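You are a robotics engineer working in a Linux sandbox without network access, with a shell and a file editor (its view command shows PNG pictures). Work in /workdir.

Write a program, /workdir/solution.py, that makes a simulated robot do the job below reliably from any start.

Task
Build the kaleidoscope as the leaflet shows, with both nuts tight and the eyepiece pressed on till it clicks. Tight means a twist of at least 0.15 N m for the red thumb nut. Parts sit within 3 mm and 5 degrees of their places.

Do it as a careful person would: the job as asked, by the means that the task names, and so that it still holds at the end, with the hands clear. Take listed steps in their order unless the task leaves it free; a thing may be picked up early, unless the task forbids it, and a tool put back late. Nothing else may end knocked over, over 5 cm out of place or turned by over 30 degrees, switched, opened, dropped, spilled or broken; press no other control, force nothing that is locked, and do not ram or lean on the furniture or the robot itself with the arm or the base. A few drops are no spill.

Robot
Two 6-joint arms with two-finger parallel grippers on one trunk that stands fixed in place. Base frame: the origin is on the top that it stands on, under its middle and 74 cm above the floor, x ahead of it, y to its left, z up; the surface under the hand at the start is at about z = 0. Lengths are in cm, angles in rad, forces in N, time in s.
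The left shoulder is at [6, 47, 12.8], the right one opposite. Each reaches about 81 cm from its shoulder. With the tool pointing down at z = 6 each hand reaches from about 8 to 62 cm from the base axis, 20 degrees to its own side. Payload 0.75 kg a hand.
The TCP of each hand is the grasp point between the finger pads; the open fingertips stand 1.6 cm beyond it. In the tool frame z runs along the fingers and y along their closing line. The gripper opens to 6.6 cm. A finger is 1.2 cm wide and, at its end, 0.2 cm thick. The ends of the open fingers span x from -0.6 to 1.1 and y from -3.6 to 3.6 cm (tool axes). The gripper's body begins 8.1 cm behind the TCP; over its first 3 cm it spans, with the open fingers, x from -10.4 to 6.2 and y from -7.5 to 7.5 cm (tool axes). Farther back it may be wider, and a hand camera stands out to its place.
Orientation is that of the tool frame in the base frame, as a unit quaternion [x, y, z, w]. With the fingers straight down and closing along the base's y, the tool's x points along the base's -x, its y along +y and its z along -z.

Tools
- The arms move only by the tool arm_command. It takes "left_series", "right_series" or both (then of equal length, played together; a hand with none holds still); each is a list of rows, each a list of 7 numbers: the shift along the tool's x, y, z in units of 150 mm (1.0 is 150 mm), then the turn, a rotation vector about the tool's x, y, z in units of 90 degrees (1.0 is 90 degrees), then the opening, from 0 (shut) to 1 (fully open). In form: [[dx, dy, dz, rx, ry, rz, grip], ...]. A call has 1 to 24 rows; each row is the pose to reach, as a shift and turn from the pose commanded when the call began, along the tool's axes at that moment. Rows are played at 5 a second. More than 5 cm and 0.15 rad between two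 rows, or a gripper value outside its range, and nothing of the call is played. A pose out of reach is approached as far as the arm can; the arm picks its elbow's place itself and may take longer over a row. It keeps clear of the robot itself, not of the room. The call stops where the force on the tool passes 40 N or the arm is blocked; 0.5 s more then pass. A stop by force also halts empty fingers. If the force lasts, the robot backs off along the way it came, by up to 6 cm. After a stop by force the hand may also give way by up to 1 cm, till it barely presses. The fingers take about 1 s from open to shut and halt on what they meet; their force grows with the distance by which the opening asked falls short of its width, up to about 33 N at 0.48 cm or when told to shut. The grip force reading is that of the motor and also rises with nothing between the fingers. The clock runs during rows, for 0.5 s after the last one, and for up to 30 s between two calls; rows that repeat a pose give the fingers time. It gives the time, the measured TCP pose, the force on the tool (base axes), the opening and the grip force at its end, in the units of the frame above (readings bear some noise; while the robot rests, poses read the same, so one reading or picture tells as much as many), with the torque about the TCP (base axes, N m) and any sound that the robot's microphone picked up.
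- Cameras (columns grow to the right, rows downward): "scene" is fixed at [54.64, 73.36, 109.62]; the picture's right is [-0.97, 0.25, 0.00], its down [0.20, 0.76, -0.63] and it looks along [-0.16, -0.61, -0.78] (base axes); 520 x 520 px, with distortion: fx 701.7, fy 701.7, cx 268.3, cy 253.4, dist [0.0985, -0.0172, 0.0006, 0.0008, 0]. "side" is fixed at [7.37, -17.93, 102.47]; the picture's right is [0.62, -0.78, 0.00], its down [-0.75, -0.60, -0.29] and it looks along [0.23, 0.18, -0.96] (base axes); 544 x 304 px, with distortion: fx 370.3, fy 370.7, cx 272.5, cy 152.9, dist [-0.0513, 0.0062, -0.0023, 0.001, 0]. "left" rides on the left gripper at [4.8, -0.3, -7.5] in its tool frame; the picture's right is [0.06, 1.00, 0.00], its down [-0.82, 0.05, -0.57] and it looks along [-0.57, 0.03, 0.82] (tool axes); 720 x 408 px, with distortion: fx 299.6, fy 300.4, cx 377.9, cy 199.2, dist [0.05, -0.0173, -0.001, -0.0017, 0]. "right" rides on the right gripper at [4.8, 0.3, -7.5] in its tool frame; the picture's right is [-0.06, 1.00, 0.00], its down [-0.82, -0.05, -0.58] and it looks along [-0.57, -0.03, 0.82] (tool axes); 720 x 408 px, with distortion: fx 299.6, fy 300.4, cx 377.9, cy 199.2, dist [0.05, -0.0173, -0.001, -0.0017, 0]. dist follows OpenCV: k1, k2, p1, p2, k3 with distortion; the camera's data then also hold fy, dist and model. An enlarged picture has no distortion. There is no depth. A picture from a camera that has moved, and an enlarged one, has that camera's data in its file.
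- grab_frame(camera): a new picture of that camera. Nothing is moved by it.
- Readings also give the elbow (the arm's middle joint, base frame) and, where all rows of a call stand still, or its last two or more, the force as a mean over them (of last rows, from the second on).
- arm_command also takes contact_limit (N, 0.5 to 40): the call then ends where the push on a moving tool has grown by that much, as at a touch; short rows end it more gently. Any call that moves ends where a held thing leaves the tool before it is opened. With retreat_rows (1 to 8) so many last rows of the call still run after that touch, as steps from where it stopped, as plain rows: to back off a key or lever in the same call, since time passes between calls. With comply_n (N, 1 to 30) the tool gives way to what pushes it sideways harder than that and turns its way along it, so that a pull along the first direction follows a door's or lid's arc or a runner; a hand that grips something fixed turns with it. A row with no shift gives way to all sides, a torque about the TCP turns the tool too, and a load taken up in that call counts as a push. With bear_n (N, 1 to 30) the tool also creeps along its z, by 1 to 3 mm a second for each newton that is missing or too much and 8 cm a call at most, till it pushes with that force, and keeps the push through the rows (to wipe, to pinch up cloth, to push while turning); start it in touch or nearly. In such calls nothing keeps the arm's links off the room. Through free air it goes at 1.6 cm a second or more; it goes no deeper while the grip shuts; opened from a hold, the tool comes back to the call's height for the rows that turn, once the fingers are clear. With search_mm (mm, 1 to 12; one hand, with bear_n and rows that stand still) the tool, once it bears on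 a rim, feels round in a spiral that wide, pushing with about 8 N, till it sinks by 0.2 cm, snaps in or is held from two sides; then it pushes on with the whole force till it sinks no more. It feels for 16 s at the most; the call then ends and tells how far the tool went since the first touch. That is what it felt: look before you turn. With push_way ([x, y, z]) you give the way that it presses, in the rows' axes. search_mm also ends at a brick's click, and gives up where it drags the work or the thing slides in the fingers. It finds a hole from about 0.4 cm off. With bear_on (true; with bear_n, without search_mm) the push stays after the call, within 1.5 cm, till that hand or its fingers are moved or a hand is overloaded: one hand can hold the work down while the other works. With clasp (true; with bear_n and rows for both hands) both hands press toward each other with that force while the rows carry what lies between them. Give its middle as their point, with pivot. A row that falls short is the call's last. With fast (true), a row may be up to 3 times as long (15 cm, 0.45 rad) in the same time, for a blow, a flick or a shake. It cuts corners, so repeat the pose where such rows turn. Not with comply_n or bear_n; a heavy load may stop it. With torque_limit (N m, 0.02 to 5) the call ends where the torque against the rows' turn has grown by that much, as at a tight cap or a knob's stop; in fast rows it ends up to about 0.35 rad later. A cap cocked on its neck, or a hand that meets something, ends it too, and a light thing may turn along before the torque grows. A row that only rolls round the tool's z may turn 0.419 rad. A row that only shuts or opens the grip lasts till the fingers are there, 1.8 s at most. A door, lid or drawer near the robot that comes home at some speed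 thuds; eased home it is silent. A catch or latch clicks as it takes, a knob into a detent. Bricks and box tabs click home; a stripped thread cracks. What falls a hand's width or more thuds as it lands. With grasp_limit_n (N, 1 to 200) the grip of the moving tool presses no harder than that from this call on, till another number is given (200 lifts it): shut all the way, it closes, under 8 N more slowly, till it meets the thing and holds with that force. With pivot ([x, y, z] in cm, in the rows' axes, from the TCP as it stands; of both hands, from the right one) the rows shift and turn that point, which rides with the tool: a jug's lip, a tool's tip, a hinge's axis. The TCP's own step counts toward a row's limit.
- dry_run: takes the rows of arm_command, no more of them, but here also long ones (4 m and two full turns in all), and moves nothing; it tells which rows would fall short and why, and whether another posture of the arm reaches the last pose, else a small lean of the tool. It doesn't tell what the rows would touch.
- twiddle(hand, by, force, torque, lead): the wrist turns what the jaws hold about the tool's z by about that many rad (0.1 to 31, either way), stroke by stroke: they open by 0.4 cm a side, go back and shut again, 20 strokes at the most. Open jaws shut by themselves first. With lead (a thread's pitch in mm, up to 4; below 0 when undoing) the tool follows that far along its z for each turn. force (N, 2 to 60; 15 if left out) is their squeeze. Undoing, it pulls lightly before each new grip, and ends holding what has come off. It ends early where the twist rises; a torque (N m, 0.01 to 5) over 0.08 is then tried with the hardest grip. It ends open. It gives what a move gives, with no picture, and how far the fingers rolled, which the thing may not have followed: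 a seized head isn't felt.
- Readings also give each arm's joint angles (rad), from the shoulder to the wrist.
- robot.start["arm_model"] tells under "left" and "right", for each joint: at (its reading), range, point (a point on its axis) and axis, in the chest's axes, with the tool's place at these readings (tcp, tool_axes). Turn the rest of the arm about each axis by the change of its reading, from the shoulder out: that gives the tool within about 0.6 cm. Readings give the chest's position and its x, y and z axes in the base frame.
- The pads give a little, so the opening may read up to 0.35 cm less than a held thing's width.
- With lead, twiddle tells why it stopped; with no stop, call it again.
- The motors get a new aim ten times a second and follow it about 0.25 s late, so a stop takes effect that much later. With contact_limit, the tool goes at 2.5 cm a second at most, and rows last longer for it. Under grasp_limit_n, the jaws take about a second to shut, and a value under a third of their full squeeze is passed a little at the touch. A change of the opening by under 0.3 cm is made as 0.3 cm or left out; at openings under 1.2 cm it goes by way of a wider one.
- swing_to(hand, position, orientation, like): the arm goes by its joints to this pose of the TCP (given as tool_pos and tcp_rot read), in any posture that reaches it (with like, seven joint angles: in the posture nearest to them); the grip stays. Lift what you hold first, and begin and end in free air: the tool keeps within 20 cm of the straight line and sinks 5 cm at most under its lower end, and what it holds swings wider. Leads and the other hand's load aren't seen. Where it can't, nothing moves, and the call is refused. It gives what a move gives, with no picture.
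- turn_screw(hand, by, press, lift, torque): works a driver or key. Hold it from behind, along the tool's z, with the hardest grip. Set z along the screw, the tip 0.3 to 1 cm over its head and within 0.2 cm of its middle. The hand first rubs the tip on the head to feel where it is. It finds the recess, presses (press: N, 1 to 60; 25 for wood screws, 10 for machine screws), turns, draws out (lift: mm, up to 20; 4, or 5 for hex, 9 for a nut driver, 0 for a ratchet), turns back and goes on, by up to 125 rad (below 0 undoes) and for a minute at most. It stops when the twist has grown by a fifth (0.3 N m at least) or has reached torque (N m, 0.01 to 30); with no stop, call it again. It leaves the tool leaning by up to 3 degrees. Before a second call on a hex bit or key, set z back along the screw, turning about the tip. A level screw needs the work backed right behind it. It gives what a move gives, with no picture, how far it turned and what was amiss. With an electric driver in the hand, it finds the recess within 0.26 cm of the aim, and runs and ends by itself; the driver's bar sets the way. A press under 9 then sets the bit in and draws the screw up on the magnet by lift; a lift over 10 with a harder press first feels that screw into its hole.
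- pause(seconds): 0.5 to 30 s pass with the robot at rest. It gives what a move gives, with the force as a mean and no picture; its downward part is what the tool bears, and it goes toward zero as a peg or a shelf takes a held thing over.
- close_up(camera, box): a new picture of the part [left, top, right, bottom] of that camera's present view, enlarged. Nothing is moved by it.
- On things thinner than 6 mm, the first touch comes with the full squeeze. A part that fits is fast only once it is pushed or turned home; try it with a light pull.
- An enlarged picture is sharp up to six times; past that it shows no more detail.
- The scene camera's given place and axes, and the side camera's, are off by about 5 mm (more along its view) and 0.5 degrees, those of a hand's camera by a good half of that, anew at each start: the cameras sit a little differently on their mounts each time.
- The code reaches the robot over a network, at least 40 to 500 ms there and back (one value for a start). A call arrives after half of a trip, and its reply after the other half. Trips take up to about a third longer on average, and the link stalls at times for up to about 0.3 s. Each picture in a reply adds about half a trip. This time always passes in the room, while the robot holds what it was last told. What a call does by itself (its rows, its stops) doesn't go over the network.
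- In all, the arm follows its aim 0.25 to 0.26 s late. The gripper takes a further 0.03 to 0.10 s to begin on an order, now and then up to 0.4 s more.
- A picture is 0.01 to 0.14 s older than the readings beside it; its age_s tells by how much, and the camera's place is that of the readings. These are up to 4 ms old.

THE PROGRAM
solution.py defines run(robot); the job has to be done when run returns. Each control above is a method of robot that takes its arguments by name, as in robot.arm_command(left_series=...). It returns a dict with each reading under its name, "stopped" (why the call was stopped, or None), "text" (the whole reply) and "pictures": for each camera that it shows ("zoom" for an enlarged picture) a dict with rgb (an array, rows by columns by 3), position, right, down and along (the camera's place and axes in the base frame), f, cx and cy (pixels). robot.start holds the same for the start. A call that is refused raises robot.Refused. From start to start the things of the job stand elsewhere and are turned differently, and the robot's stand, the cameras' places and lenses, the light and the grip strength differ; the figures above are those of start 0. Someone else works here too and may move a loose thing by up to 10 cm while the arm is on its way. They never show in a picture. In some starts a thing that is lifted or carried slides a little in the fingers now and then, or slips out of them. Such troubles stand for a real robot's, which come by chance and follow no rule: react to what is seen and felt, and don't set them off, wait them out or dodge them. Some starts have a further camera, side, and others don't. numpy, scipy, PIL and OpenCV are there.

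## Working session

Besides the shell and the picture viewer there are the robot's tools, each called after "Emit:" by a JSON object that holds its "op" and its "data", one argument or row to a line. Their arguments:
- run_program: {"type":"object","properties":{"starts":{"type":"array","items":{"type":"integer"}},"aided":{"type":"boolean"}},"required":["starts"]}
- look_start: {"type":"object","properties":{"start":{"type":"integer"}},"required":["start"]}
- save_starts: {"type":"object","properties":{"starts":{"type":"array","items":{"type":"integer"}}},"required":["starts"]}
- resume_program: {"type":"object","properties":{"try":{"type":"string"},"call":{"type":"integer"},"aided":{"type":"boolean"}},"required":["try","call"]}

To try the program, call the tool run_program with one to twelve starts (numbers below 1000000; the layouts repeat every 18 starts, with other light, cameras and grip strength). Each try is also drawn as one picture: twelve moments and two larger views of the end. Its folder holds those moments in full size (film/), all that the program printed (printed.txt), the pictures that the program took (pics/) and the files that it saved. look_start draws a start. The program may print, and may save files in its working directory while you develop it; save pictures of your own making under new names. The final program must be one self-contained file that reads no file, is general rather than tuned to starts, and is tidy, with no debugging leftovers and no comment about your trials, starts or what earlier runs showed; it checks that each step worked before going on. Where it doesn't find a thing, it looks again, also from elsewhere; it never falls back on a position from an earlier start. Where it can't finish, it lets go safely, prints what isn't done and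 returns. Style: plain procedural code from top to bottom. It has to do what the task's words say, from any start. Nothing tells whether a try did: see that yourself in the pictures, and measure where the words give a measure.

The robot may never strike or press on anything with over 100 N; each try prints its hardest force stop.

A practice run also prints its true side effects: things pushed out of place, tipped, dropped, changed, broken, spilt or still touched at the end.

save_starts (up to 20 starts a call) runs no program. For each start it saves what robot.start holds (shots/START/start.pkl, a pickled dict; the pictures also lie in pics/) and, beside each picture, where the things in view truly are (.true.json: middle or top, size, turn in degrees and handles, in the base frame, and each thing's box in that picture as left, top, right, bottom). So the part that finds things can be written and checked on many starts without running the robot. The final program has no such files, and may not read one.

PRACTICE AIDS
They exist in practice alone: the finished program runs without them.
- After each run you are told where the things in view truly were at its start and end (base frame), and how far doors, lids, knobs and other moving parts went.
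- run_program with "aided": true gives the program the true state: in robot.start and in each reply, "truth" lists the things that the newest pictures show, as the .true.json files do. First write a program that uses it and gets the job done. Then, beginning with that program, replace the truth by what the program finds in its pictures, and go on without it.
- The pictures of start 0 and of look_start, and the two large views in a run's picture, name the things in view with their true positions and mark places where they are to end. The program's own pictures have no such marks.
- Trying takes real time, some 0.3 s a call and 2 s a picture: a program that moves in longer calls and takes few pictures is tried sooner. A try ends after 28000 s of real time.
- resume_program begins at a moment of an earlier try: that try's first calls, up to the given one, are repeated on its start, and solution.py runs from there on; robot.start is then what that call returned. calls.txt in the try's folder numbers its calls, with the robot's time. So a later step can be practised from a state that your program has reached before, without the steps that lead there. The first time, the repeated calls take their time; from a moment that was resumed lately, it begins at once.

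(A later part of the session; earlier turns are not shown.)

```bash
cd /workdir; ls; wc -l src/* exp/* tools/*
```

```text
exp
pics
py
runs
shots
solution.py
src
start0
tools
view
   17 src/00_head.py
   85 src/10_geometry.py
  123 src/20_solids.py
  102 src/25_shapes.py
  178 src/30_vision.py
   88 src/40_arm.py
  103 src/45_moves.py
   94 src/50_look.py
   12 exp/e10.py
   27 exp/e11.py
   32 exp/e2.py
   35 exp/e3.py
   38 exp/e4.py
   27 exp/e5.py
   16 exp/e6.py
   10 exp/e7.py
   29 exp/e8.py
    9 exp/e9.py
   95 exp/h1.py
   69 exp/h2.py
   55 exp/lib0.py
   24 tools/dev.py
   49 tools/geocal.py
   14 tools/lay.py
    3 tools/mk.sh
   16 tools/mont.py
    2 tools/x.sh
 1352 total
```

```bash
cd /workdir; cat exp/h1.py exp/h2.py exp/e11.py
```

```text
import pickle, time, os
def likeness(c,s): return np.ones(c.shape[:-1])
class Count:
    def __init__(s,r,n=0): s.r=r; s.n=n; s.start=r.start; s.Refused=r.Refused; s.truth=r.start.get('truth'); s.log=[]
    def __getattr__(s,k):
        f=getattr(s.r,k)
        def g(**kw):
            s.n+=1; r=f(**kw); s.last=r
            if r.get('truth'): s.truth=r['truth']
            return r
        return g
def new_job(robot):
    robot=Count(robot); start=robot.start
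    job=SimpleNamespace(robot=robot,arms={h:new_arm(start,h) for h in HANDS},poses={},shapes={},mounts={},pics=[])
    for h,arm in job.arms.items():
        arm.errors=np.zeros(18); arm.drift=np.zeros(6); arm.load=None; arm.gap=None; arm.opening=FULL_GAP; arm.command=read_pose(start,h)
        arm.read_mount=inv(read_pose(start,h))@camera_pose(start['pictures'][h]); job.mounts[h]=arm.read_mount
    for c in start['pictures']:
        if c not in HANDS: job.poses[c]=camera_pose(start['pictures'][c]); job.mounts[c]=np.eye(4)
    take_readings(job,start); job.truth0=start.get('truth'); job.shapes['foot']=foot_shape()
    return job
def checkpoint(job,tag):
    d=dict(job.__dict__); r=d.pop('robot'); d['pics']=[]; pickle.dump((d,r.n,r.start),open(f'cp_{tag}.pkl','wb')); print('checkpoint',tag,'call',r.n)
def restore(robot,path):
    d,n,start=pickle.load(open(path,'rb')); r=Count(robot,n); r.start=start
    return SimpleNamespace(robot=r,**d)
def snap(job,view,tag):
    job.pics.append(dict(view=SimpleNamespace(**{**view.__dict__,'image':np.clip(view.image+.5,0,255).astype(np.uint8)}),poses=dict(job.poses),tag=tag,gaps={h:a.gap for h,a in job.arms.items()},truth=job.robot.truth))
    cv2.imwrite('p%02d_%s.jpg'%(len(job.pics),tag),np.clip(view.image,0,255).astype(np.uint8)[...,::-1]); return view
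def dump(job): pickle.dump(job.pics,open('pics.pkl','wb'))
def tr(job,name,near=None,now=False):
    if now:
        job.robot.grab_frame(camera='scene'); L=list(job.robot.truth)
        if not any(t['name']==name for t in L): job.robot.grab_frame(camera='side'); L=list(job.robot.truth)
    else: L=job.truth0
    L=[t for t in L if t['name']==name]
    if near is not None: L.sort(key=lambda t:size(np.array(t['centre'])-near))
    return L[0] if L else None
def show(job,name,near=None,tag=''):
    t=tr(job,name,near,True); print('   truth',tag,name,t and (t['centre'],t['yaw'],t['tilt'],t['foot_top_z']))
def out_heading(job,h,p): return heading_of(np.asarray(p)-job.arms[h].shoulder)
def travel(job,h,goal,z=24):
    arm=job.arms[h]; A=job.poses[h]
    if A[2,3]<z-1: glide(job,h,shifted(A,UP*(z-A[2,3])),3)
    B=shifted(goal,UP*max(0,z-goal[2,3])); q0,q1=arm.joints,readings_for(arm,B)
    n=int(np.abs((q1-q0)*[13,13,13,8,8,8]).max())+1
    follow(job,h,[q0+(q1-q0)*(k+1)/n for k in range(n)])
    if goal[2,3]<z: glide(job,h,goal,3)
def park(job,h):
    sg=1 if h=='left' else -1
    travel(job,h,frame(tool_turn(-0.5*sg),[25,35*sg,28]))
def see(job,h,name,views,turn_by=3*DEG,shift_by=2.,radius=3.):
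    poses=dict(job.poses)
    if radius: poses[name]=shifted(poses[name],best_shift(views[0],name,poses,job.shapes,radius)[0])
    ties=[tie(name,None,poses[name],turn_by,shift_by)]; si=[(v,name) for v in views]
    fit=adjust(poses,job.shapes,si,ties,0.7 if radius>1 else .2)
    return adjust(fit.poses,job.shapes,si,ties,0.15)
def calib(job,count=7):
    t=tr(job,'kaleidoscope foot'); F=frame(turn_z(t['yaw']*DEG),[*t['centre'][:2],1.0]); job.poses['foot']=F
    for h,sg in (('left',1),('right',-1)):
        swing(job,h,frame(tool_turn(-0.5*sg),[25,35*sg,28])); print('mount',h,fit_mount(job,h),pose_error(inv(job.arms[h].read_mount)@job.mounts[h]).round(3))
    records=[]; rng=np.random.default_rng(0)
    for h in HANDS:
        arm=job.arms[h]; C=[]
        while len(C)<80:
            T=looking_pose(job,h,apply(job.poses['foot'],[0,0,4]),rng.uniform(-2.6,2.6),rng.uniform(20,75)*DEG,rng.uniform(24,32),rng.normal(0,.25)); q=joints_for(arm,T); p=T[:3,3]
            if p[2]<18 or p[0]>38 or p[0]<14 or q[2]<.5 or not .4<q[4]<2.0 or abs(q[3])>1.5 or abs(q[5])>2.6: continue
            if any((lambda x:x[0]>42 and x[2]<31)(apply(T,o)) for o in([-11,0,-12],[6,0,-8])): continue
            C.append(q)
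        for k in range(count):
            cov=np.linalg.inv(calibrate(job,records)[0]); R=np.diag([.12*DEG]*3+[.04]*3)**2
            gain=[np.linalg.slogdet(R+(lambda H:H@cov@H.T)(calibration_slopes(job,h,q)))[1]-0.5*np.abs(q-arm.joints).max() for q in C]
            q=C.pop(int(np.argmax(gain))); travel(job,h,links_at(arm,q)[3],0)
            v=close_view(job,h,apply(job.poses['foot'],job.shapes['foot'].cloud[::20]),2.5 if k<2 else 1)
            fit=see(job,h,'foot',[v],radius=3.5 if k<2 else 1.2); Tf=inv(fit.poses['foot'])@job.poses[h]; Ad=adjoint(inv(Tf))
            W=np.linalg.inv(Ad@fit.covariance@Ad.T*2+R); records.append((h,arm.joints,Tf,W))
        park(job,h)
    N,mis=calibrate(job,records); print('misfits',mis.round(1)); print('foot',pose_error(inv(F)@job.poses['foot']).round(3))
    for h in HANDS: e=job.arms[h].errors; print(h,(e[:9]/DEG).round(2),e[9:12].round(2),(e[12:15]/DEG).round(2),e[15:].round(2))
    job.records=records; job.F=F
    job.bias=job.poses['foot']@inv(F)
def err(job,h,goal):
    e=pose_error(inv(goal)@job.poses[h]); return 'err mm %s deg %s'%((goal[:3,:3]@e[3:]*10).round(1),(e[:3]/DEG).round(1))
def forces(job,h):
    r=job.robot.last; return 'F %s T %s gap %s grip %s stop %s'%(r.get(h+'_contact_force'),r.get(h+'_ft_torque'),r.get(h+'_finger_gap'),r.get(h+'_gripper_force'),r['stopped'])
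def extra(r): return [l for l in r['text'].split('\n') if not l.startswith(('left_','right_','chest','t:'))]
def pick(job,h,name,point,tilt=0,heading=None,depth=TIP,xoff=0.35,opening=FULL_GAP,**kw):
    """point: where the fingertips end"""
    arm=job.arms[h]; R=tool_turn(out_heading(job,h,point) if heading is None else heading,tilt)
    G=frame(R,point-R@[xoff,0,depth]); set_opening(job,h,opening)
    travel(job,h,G@frame(None,[0,0,-5])); snap(job,full_view(job,h),name+'_above'); glide(job,h,G); print(name,'arrive',err(job,h,G)); n=job.robot.n
    ok=settle(job,h,G); print(name,'settle',ok,job.robot.n-n,err(job,h,G)); set_opening(job,h,0,**kw); print(name,'shut',err(job,h,G),forces(job,h))
    G=job.poses[h]; glide(job,h,shifted(G,UP*5)); print(name,'lifted',forces(job,h)); snap(job,close_view(job,h,[apply(job.poses[h],[0,0,1.5])],2.5),name+'_held')
    return G

TRUE={'spacer':'black spacer','mirror':'round mirror','blue wheel':'blue glass wheel','orange wheel':'orange glass wheel','arm':'wooden arm','tube':'brass tube','prism':'mirror prism','axle nut':'red thumb nut','post nut':'red thumb nut','eyepiece':'black eyepiece'}
def pts(job,name): return apply(job.poses[name],job.shapes[name].cloud[::7])
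def from_truth(job):
    job.shapes.update(part_shapes())
    for n,tn in TRUE.items():
        t=[t for t in job.truth0 if t['name']==tn][n=='post nut']
        job.poses[n]=job.bias@frame(turn_z((t['yaw']+(90 if n=='prism' else 0))*DEG),[*t['centre'][:2],t['foot_top_z'][0]])
def info(job,name):
    T=job.poses[name]; t=tr(job,TRUE[name],T[:3,3],True); f=tr(job,'kaleidoscope foot',None,True); H=job.shapes[name].cloud[:,2].max()
    print('   truth',name,t and (t['centre'],t['yaw'],t['tilt'],t['foot_top_z']),'mine',apply(inv(job.bias)@T,[0,0,H/2]).round(2),'lean %.1f'%(lean_of(T)/DEG),'foot',f and (f['centre'],f['yaw']))
def refine(job,h,name,tag=''):
    v=snap(job,close_view(job,h,pts(job,name),1.),name+tag); fit=see(job,h,name,[v],[.3*DEG,.3*DEG,.2],[1,1,.08],1.0)
    print(' ',name,'refine',np.round(match(fit,name),2),(fit.poses[name][:3,3]-job.poses[name][:3,3]).round(2)); job.poses[name]=fit.poses[name]
def in_hand(job,h,tag=''):
    arm=job.arms[h]; name=arm.load; v=snap(job,close_view(job,h,pts(job,name),.4),name+'_held'+tag)
    t=tie(name,h,arm.load_pose,1,1); A=adjoint(arm.load_pose); t.weight=A.T@np.diag(np.array([2*DEG,6*DEG,3*DEG,.3,.15,.3])**-2.)@A
    fit=adjust(job.poses,job.shapes,[(v,name)],[t],.25); new=inv(job.poses[h])@fit.poses[name]; e=pose_error(new@inv(arm.load_pose))
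    print(' ',name,'in hand',np.round(match(fit,name),2),(e[:3]/DEG).round(1),(new[:3,3]-arm.load_pose[:3,3]).round(2),'sd',np.sqrt(np.diag(fit.covariance)).round(3)); arm.load_pose=new; job.poses[name]=fit.poses[name]
def foot_look(job,h):
    v=snap(job,full_view(job,h),'foot'); fit=see(job,h,'foot',[v],[.3*DEG,.3*DEG,1*DEG],[.4,.4,.1],0); e=pose_error(inv(job.poses['foot'])@fit.poses['foot'])
    print('  foot look',np.round(match(fit,'foot'),2),(e[:3]/DEG).round(2),e[3:].round(2),'sd',np.sqrt(np.diag(fit.covariance))[3:].round(3))
    if match(fit,'foot')[1]>14: job.poses['foot']=fit.poses['foot']
def grab_part(job,h,name,point,width,heading=None,tilt=0,xoff=.4,z=24,**kw):
    arm=job.arms[h]; P=lambda:apply(job.poses[name],point); R=tool_turn(out_heading(job,h,P()) if heading is None else heading,tilt)
    G=lambda:frame(R,P()-R@[xoff,0,TIP]); set_opening(job,h,width+1.6)
    travel(job,h,G()@frame(None,[0,0,-5]),z); refine(job,h,name); glide(job,h,G()); settle(job,h,G()); set_opening(job,h,0,**kw); print(' ',name,'shut',err(job,h,G()),forces(job,h))
    arm.load=name; arm.load_pose=inv(job.poses[h])@job.poses[name]; glide(job,h,shifted(job.poses[h],UP*4)); in_hand(job,h); info(job,name)
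def hover(job,h,seat,entry,heading=None,z=24):
    """seat: part pose in the foot frame; entry: height over the seat at which it first meets"""
    arm=job.arms[h]
    def goal(up):
        S=job.poses['foot']@seat
        if heading is not None:
            R=S[:3,:3]@inv(arm.load_pose)[:3,:3]; S=S@frame(turn_z(heading-heading_of(-R[:,0]+R[:,2])))
        return shifted(S@inv(arm.load_pose),UP*up)
    travel(job,h,goal(entry+1.5),z); in_hand(job,h,'2'); foot_look(job,h); glide(job,h,goal(entry+.3)); e=err(job,h,goal(entry+.3)); n=job.robot.n; settle(job,h,goal(entry+.3),point=arm.load_pose[:3,3]); print('  hover',e,job.robot.n-n,err(job,h,goal(entry+.3)),(arm.drift/DEG).round(2),forces(job,h)[:40])
    return goal
def lower(job,h,goal,*ups):
    for up in ups:
        r=glide(job,h,goal(up),.8); print('  lower',up,err(job,h,goal(up)),forces(job,h)[:70],extra(r)[2:])
        if job.poses[h][2,3]-goal(up)[2,3]>.45: return False
    return True
def let_go(job,h,up=7,more=1.):
    arm=job.arms[h]; name=arm.load; arm.load=None; set_opening(job,h,arm.gap+more); glide(job,h,shifted(job.poses[h],UP*up)); info(job,name); snap(job,full_view(job,h),name+'_end')
def at(x,z): return frame(None,[x,0,z])

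def variant():
    for k in range(99):
        try: os.mkdir('/tmp/var/%d'%k); print('VARIANT',k); return k
        except FileExistsError: pass
def search(job,h,force=8,mm=4):
    arm=job.arms[h]; p=job.poses[h].copy(); way=arm.command[:3,:3].T@-UP; c=arm.command; t=job.robot.last.get('t')
    r=send(job,h,[arm.command],bear_n=force,search_mm=mm,push_way=way.tolist())
    print('  search',force,mm,'moved',(job.poses[h][:3,3]-p[:3,3]).round(2),(turn_of(job.poses[h][:3,:3]@p[:3,:3].T)/DEG).round(1),'dt %.1f'%(r['t']-(t or 0)),forces(job,h)[:70],extra(r)); guess(job,h); return r
def guess(job,h):
    arm=job.arms[h]; arm.command=links_at(arm,arm.joints-sag_and_play(arm,arm.joints)[0])[3]; arm.drift=np.zeros(6)
def leave(job,h,up=7,more=1.):
    arm=job.arms[h]; name=arm.load; arm.load=None; p=job.poses[h].copy(); set_opening(job,h,arm.gap+more); print('  opened',err(job,h,p)); g=shifted(job.poses[h],UP*up); glide(job,h,g); print('  retreat',err(job,h,g))
    swing(job,h,g); print('  resync',err(job,h,g))
    if name: info(job,name); snap(job,full_view(job,h),name+'_end')
def twist(job,h,**kw):
    r=take_readings(job,job.robot.twiddle(hand=h,**kw)); guess(job,h); print('  twiddle',kw,r['t'],job.poses[h][:3,3].round(2),round(heading_of(-job.poses[h][:3,0]),2),forces(job,h)[:75],extra(r)); return r
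def screw(job,h,name,lead,force):
    arm=job.arms[h]
    for k in range(5):
        r=twist(job,h,by=10,lead=lead,force=force,torque=0.25); info(job,name); snap(job,full_view(job,h),'tw')
        if r['stopped'] and ('twist' in r['stopped'] or 'nothing' in r['stopped'] or 'torque' in r['stopped']): break
    leave(job,h,7,.3)
def run(robot):
    v=variant(); job=new_job(robot); calib(job,5); from_truth(job); fh=heading_of(job.poses['foot'][:3,0])
    def put(h,seat,entry,heading,off=0,force=8,z=24):
        g=hover(job,h,shifted(seat,[0,off,0]),entry,heading,z); lower(job,h,g,entry-.35); search(job,h,force); print('  seat',err(job,h,shifted(g(0),job.poses['foot'][:3,1]*-off))); info(job,job.arms[h].load); return g
    try:
      if v%2==0:
        off=[0,.25][v//2%2]; h='left'
        grab_part(job,h,'spacer',[0,0,.7],1.8); put(h,at(-4.02,2.6),6.74,-1.0,off); leave(job,h)
        grab_part(job,h,'blue wheel',[0,0,.8],2); put(h,at(-4.02,4.4),4.94,-1.0,off); leave(job,h); park(job,h)
        h='right'
        grab_part(job,h,'orange wheel',[0,0,.8],2); put(h,at(-4.02,6.4),2.94,1.0,off*.6); leave(job,h); park(job,h)
        h='left'
        grab_part(job,h,'axle nut',[0,0,.65],2.4,xoff=0.0); g=hover(job,h,at(-4.02,8.4),.94,-1.0); lower(job,h,g,.7,.4); info(job,'axle nut')
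        if off: search(job,h,5,3); info(job,'axle nut')
        screw(job,h,'axle nut',1.0,20)
      else:
        h='right'
        grab_part(job,h,'arm',[.4,0,.3],5.0,heading=fh+np.pi); g=hover(job,h,at(3.2,9.2),1.2,None); lower(job,h,g,.7,.2,-.3); info(job,'arm'); leave(job,h,7,1.4); park(job,h)
        h='left'
        grab_part(job,h,'post nut',[0,0,.65],2.4,xoff=0.0); g=hover(job,h,at(6.8,10.6),.97,-1.0); lower(job,h,g,.7,.4); info(job,'post nut')
        screw(job,h,'post nut',[1.0,2.0][v//2%2],30); park(job,h)
        h='right'; tl=[0.4,0.7][v//2%2]
        grab_part(job,h,'tube',[0,0,8.8],3.6,tilt=tl,z=26); put(h,at(.2,7.4),3.2,1.1,z=27); leave(job,h,6); park(job,h)
        h='left'
        grab_part(job,h,'prism',[0,0,10.6],2.9,tilt=.7,heading=-.9,z=26); glide(job,h,shifted(job.poses[h],UP*10)); put(h,at(.2,7.7),10.5,-1.1,z=33,force=5); leave(job,h,5)
        grab_part(job,h,'eyepiece',[0,0,.9],4.3,tilt=tl*.5,z=28); g=hover(job,h,at(.2,17.4),2.2,-1.1,28); lower(job,h,g,1.5,1.,.5,0); info(job,'eyepiece'); search(job,h,25,3); info(job,'eyepiece'); leave(job,h,5)
    finally: dump(job)
```

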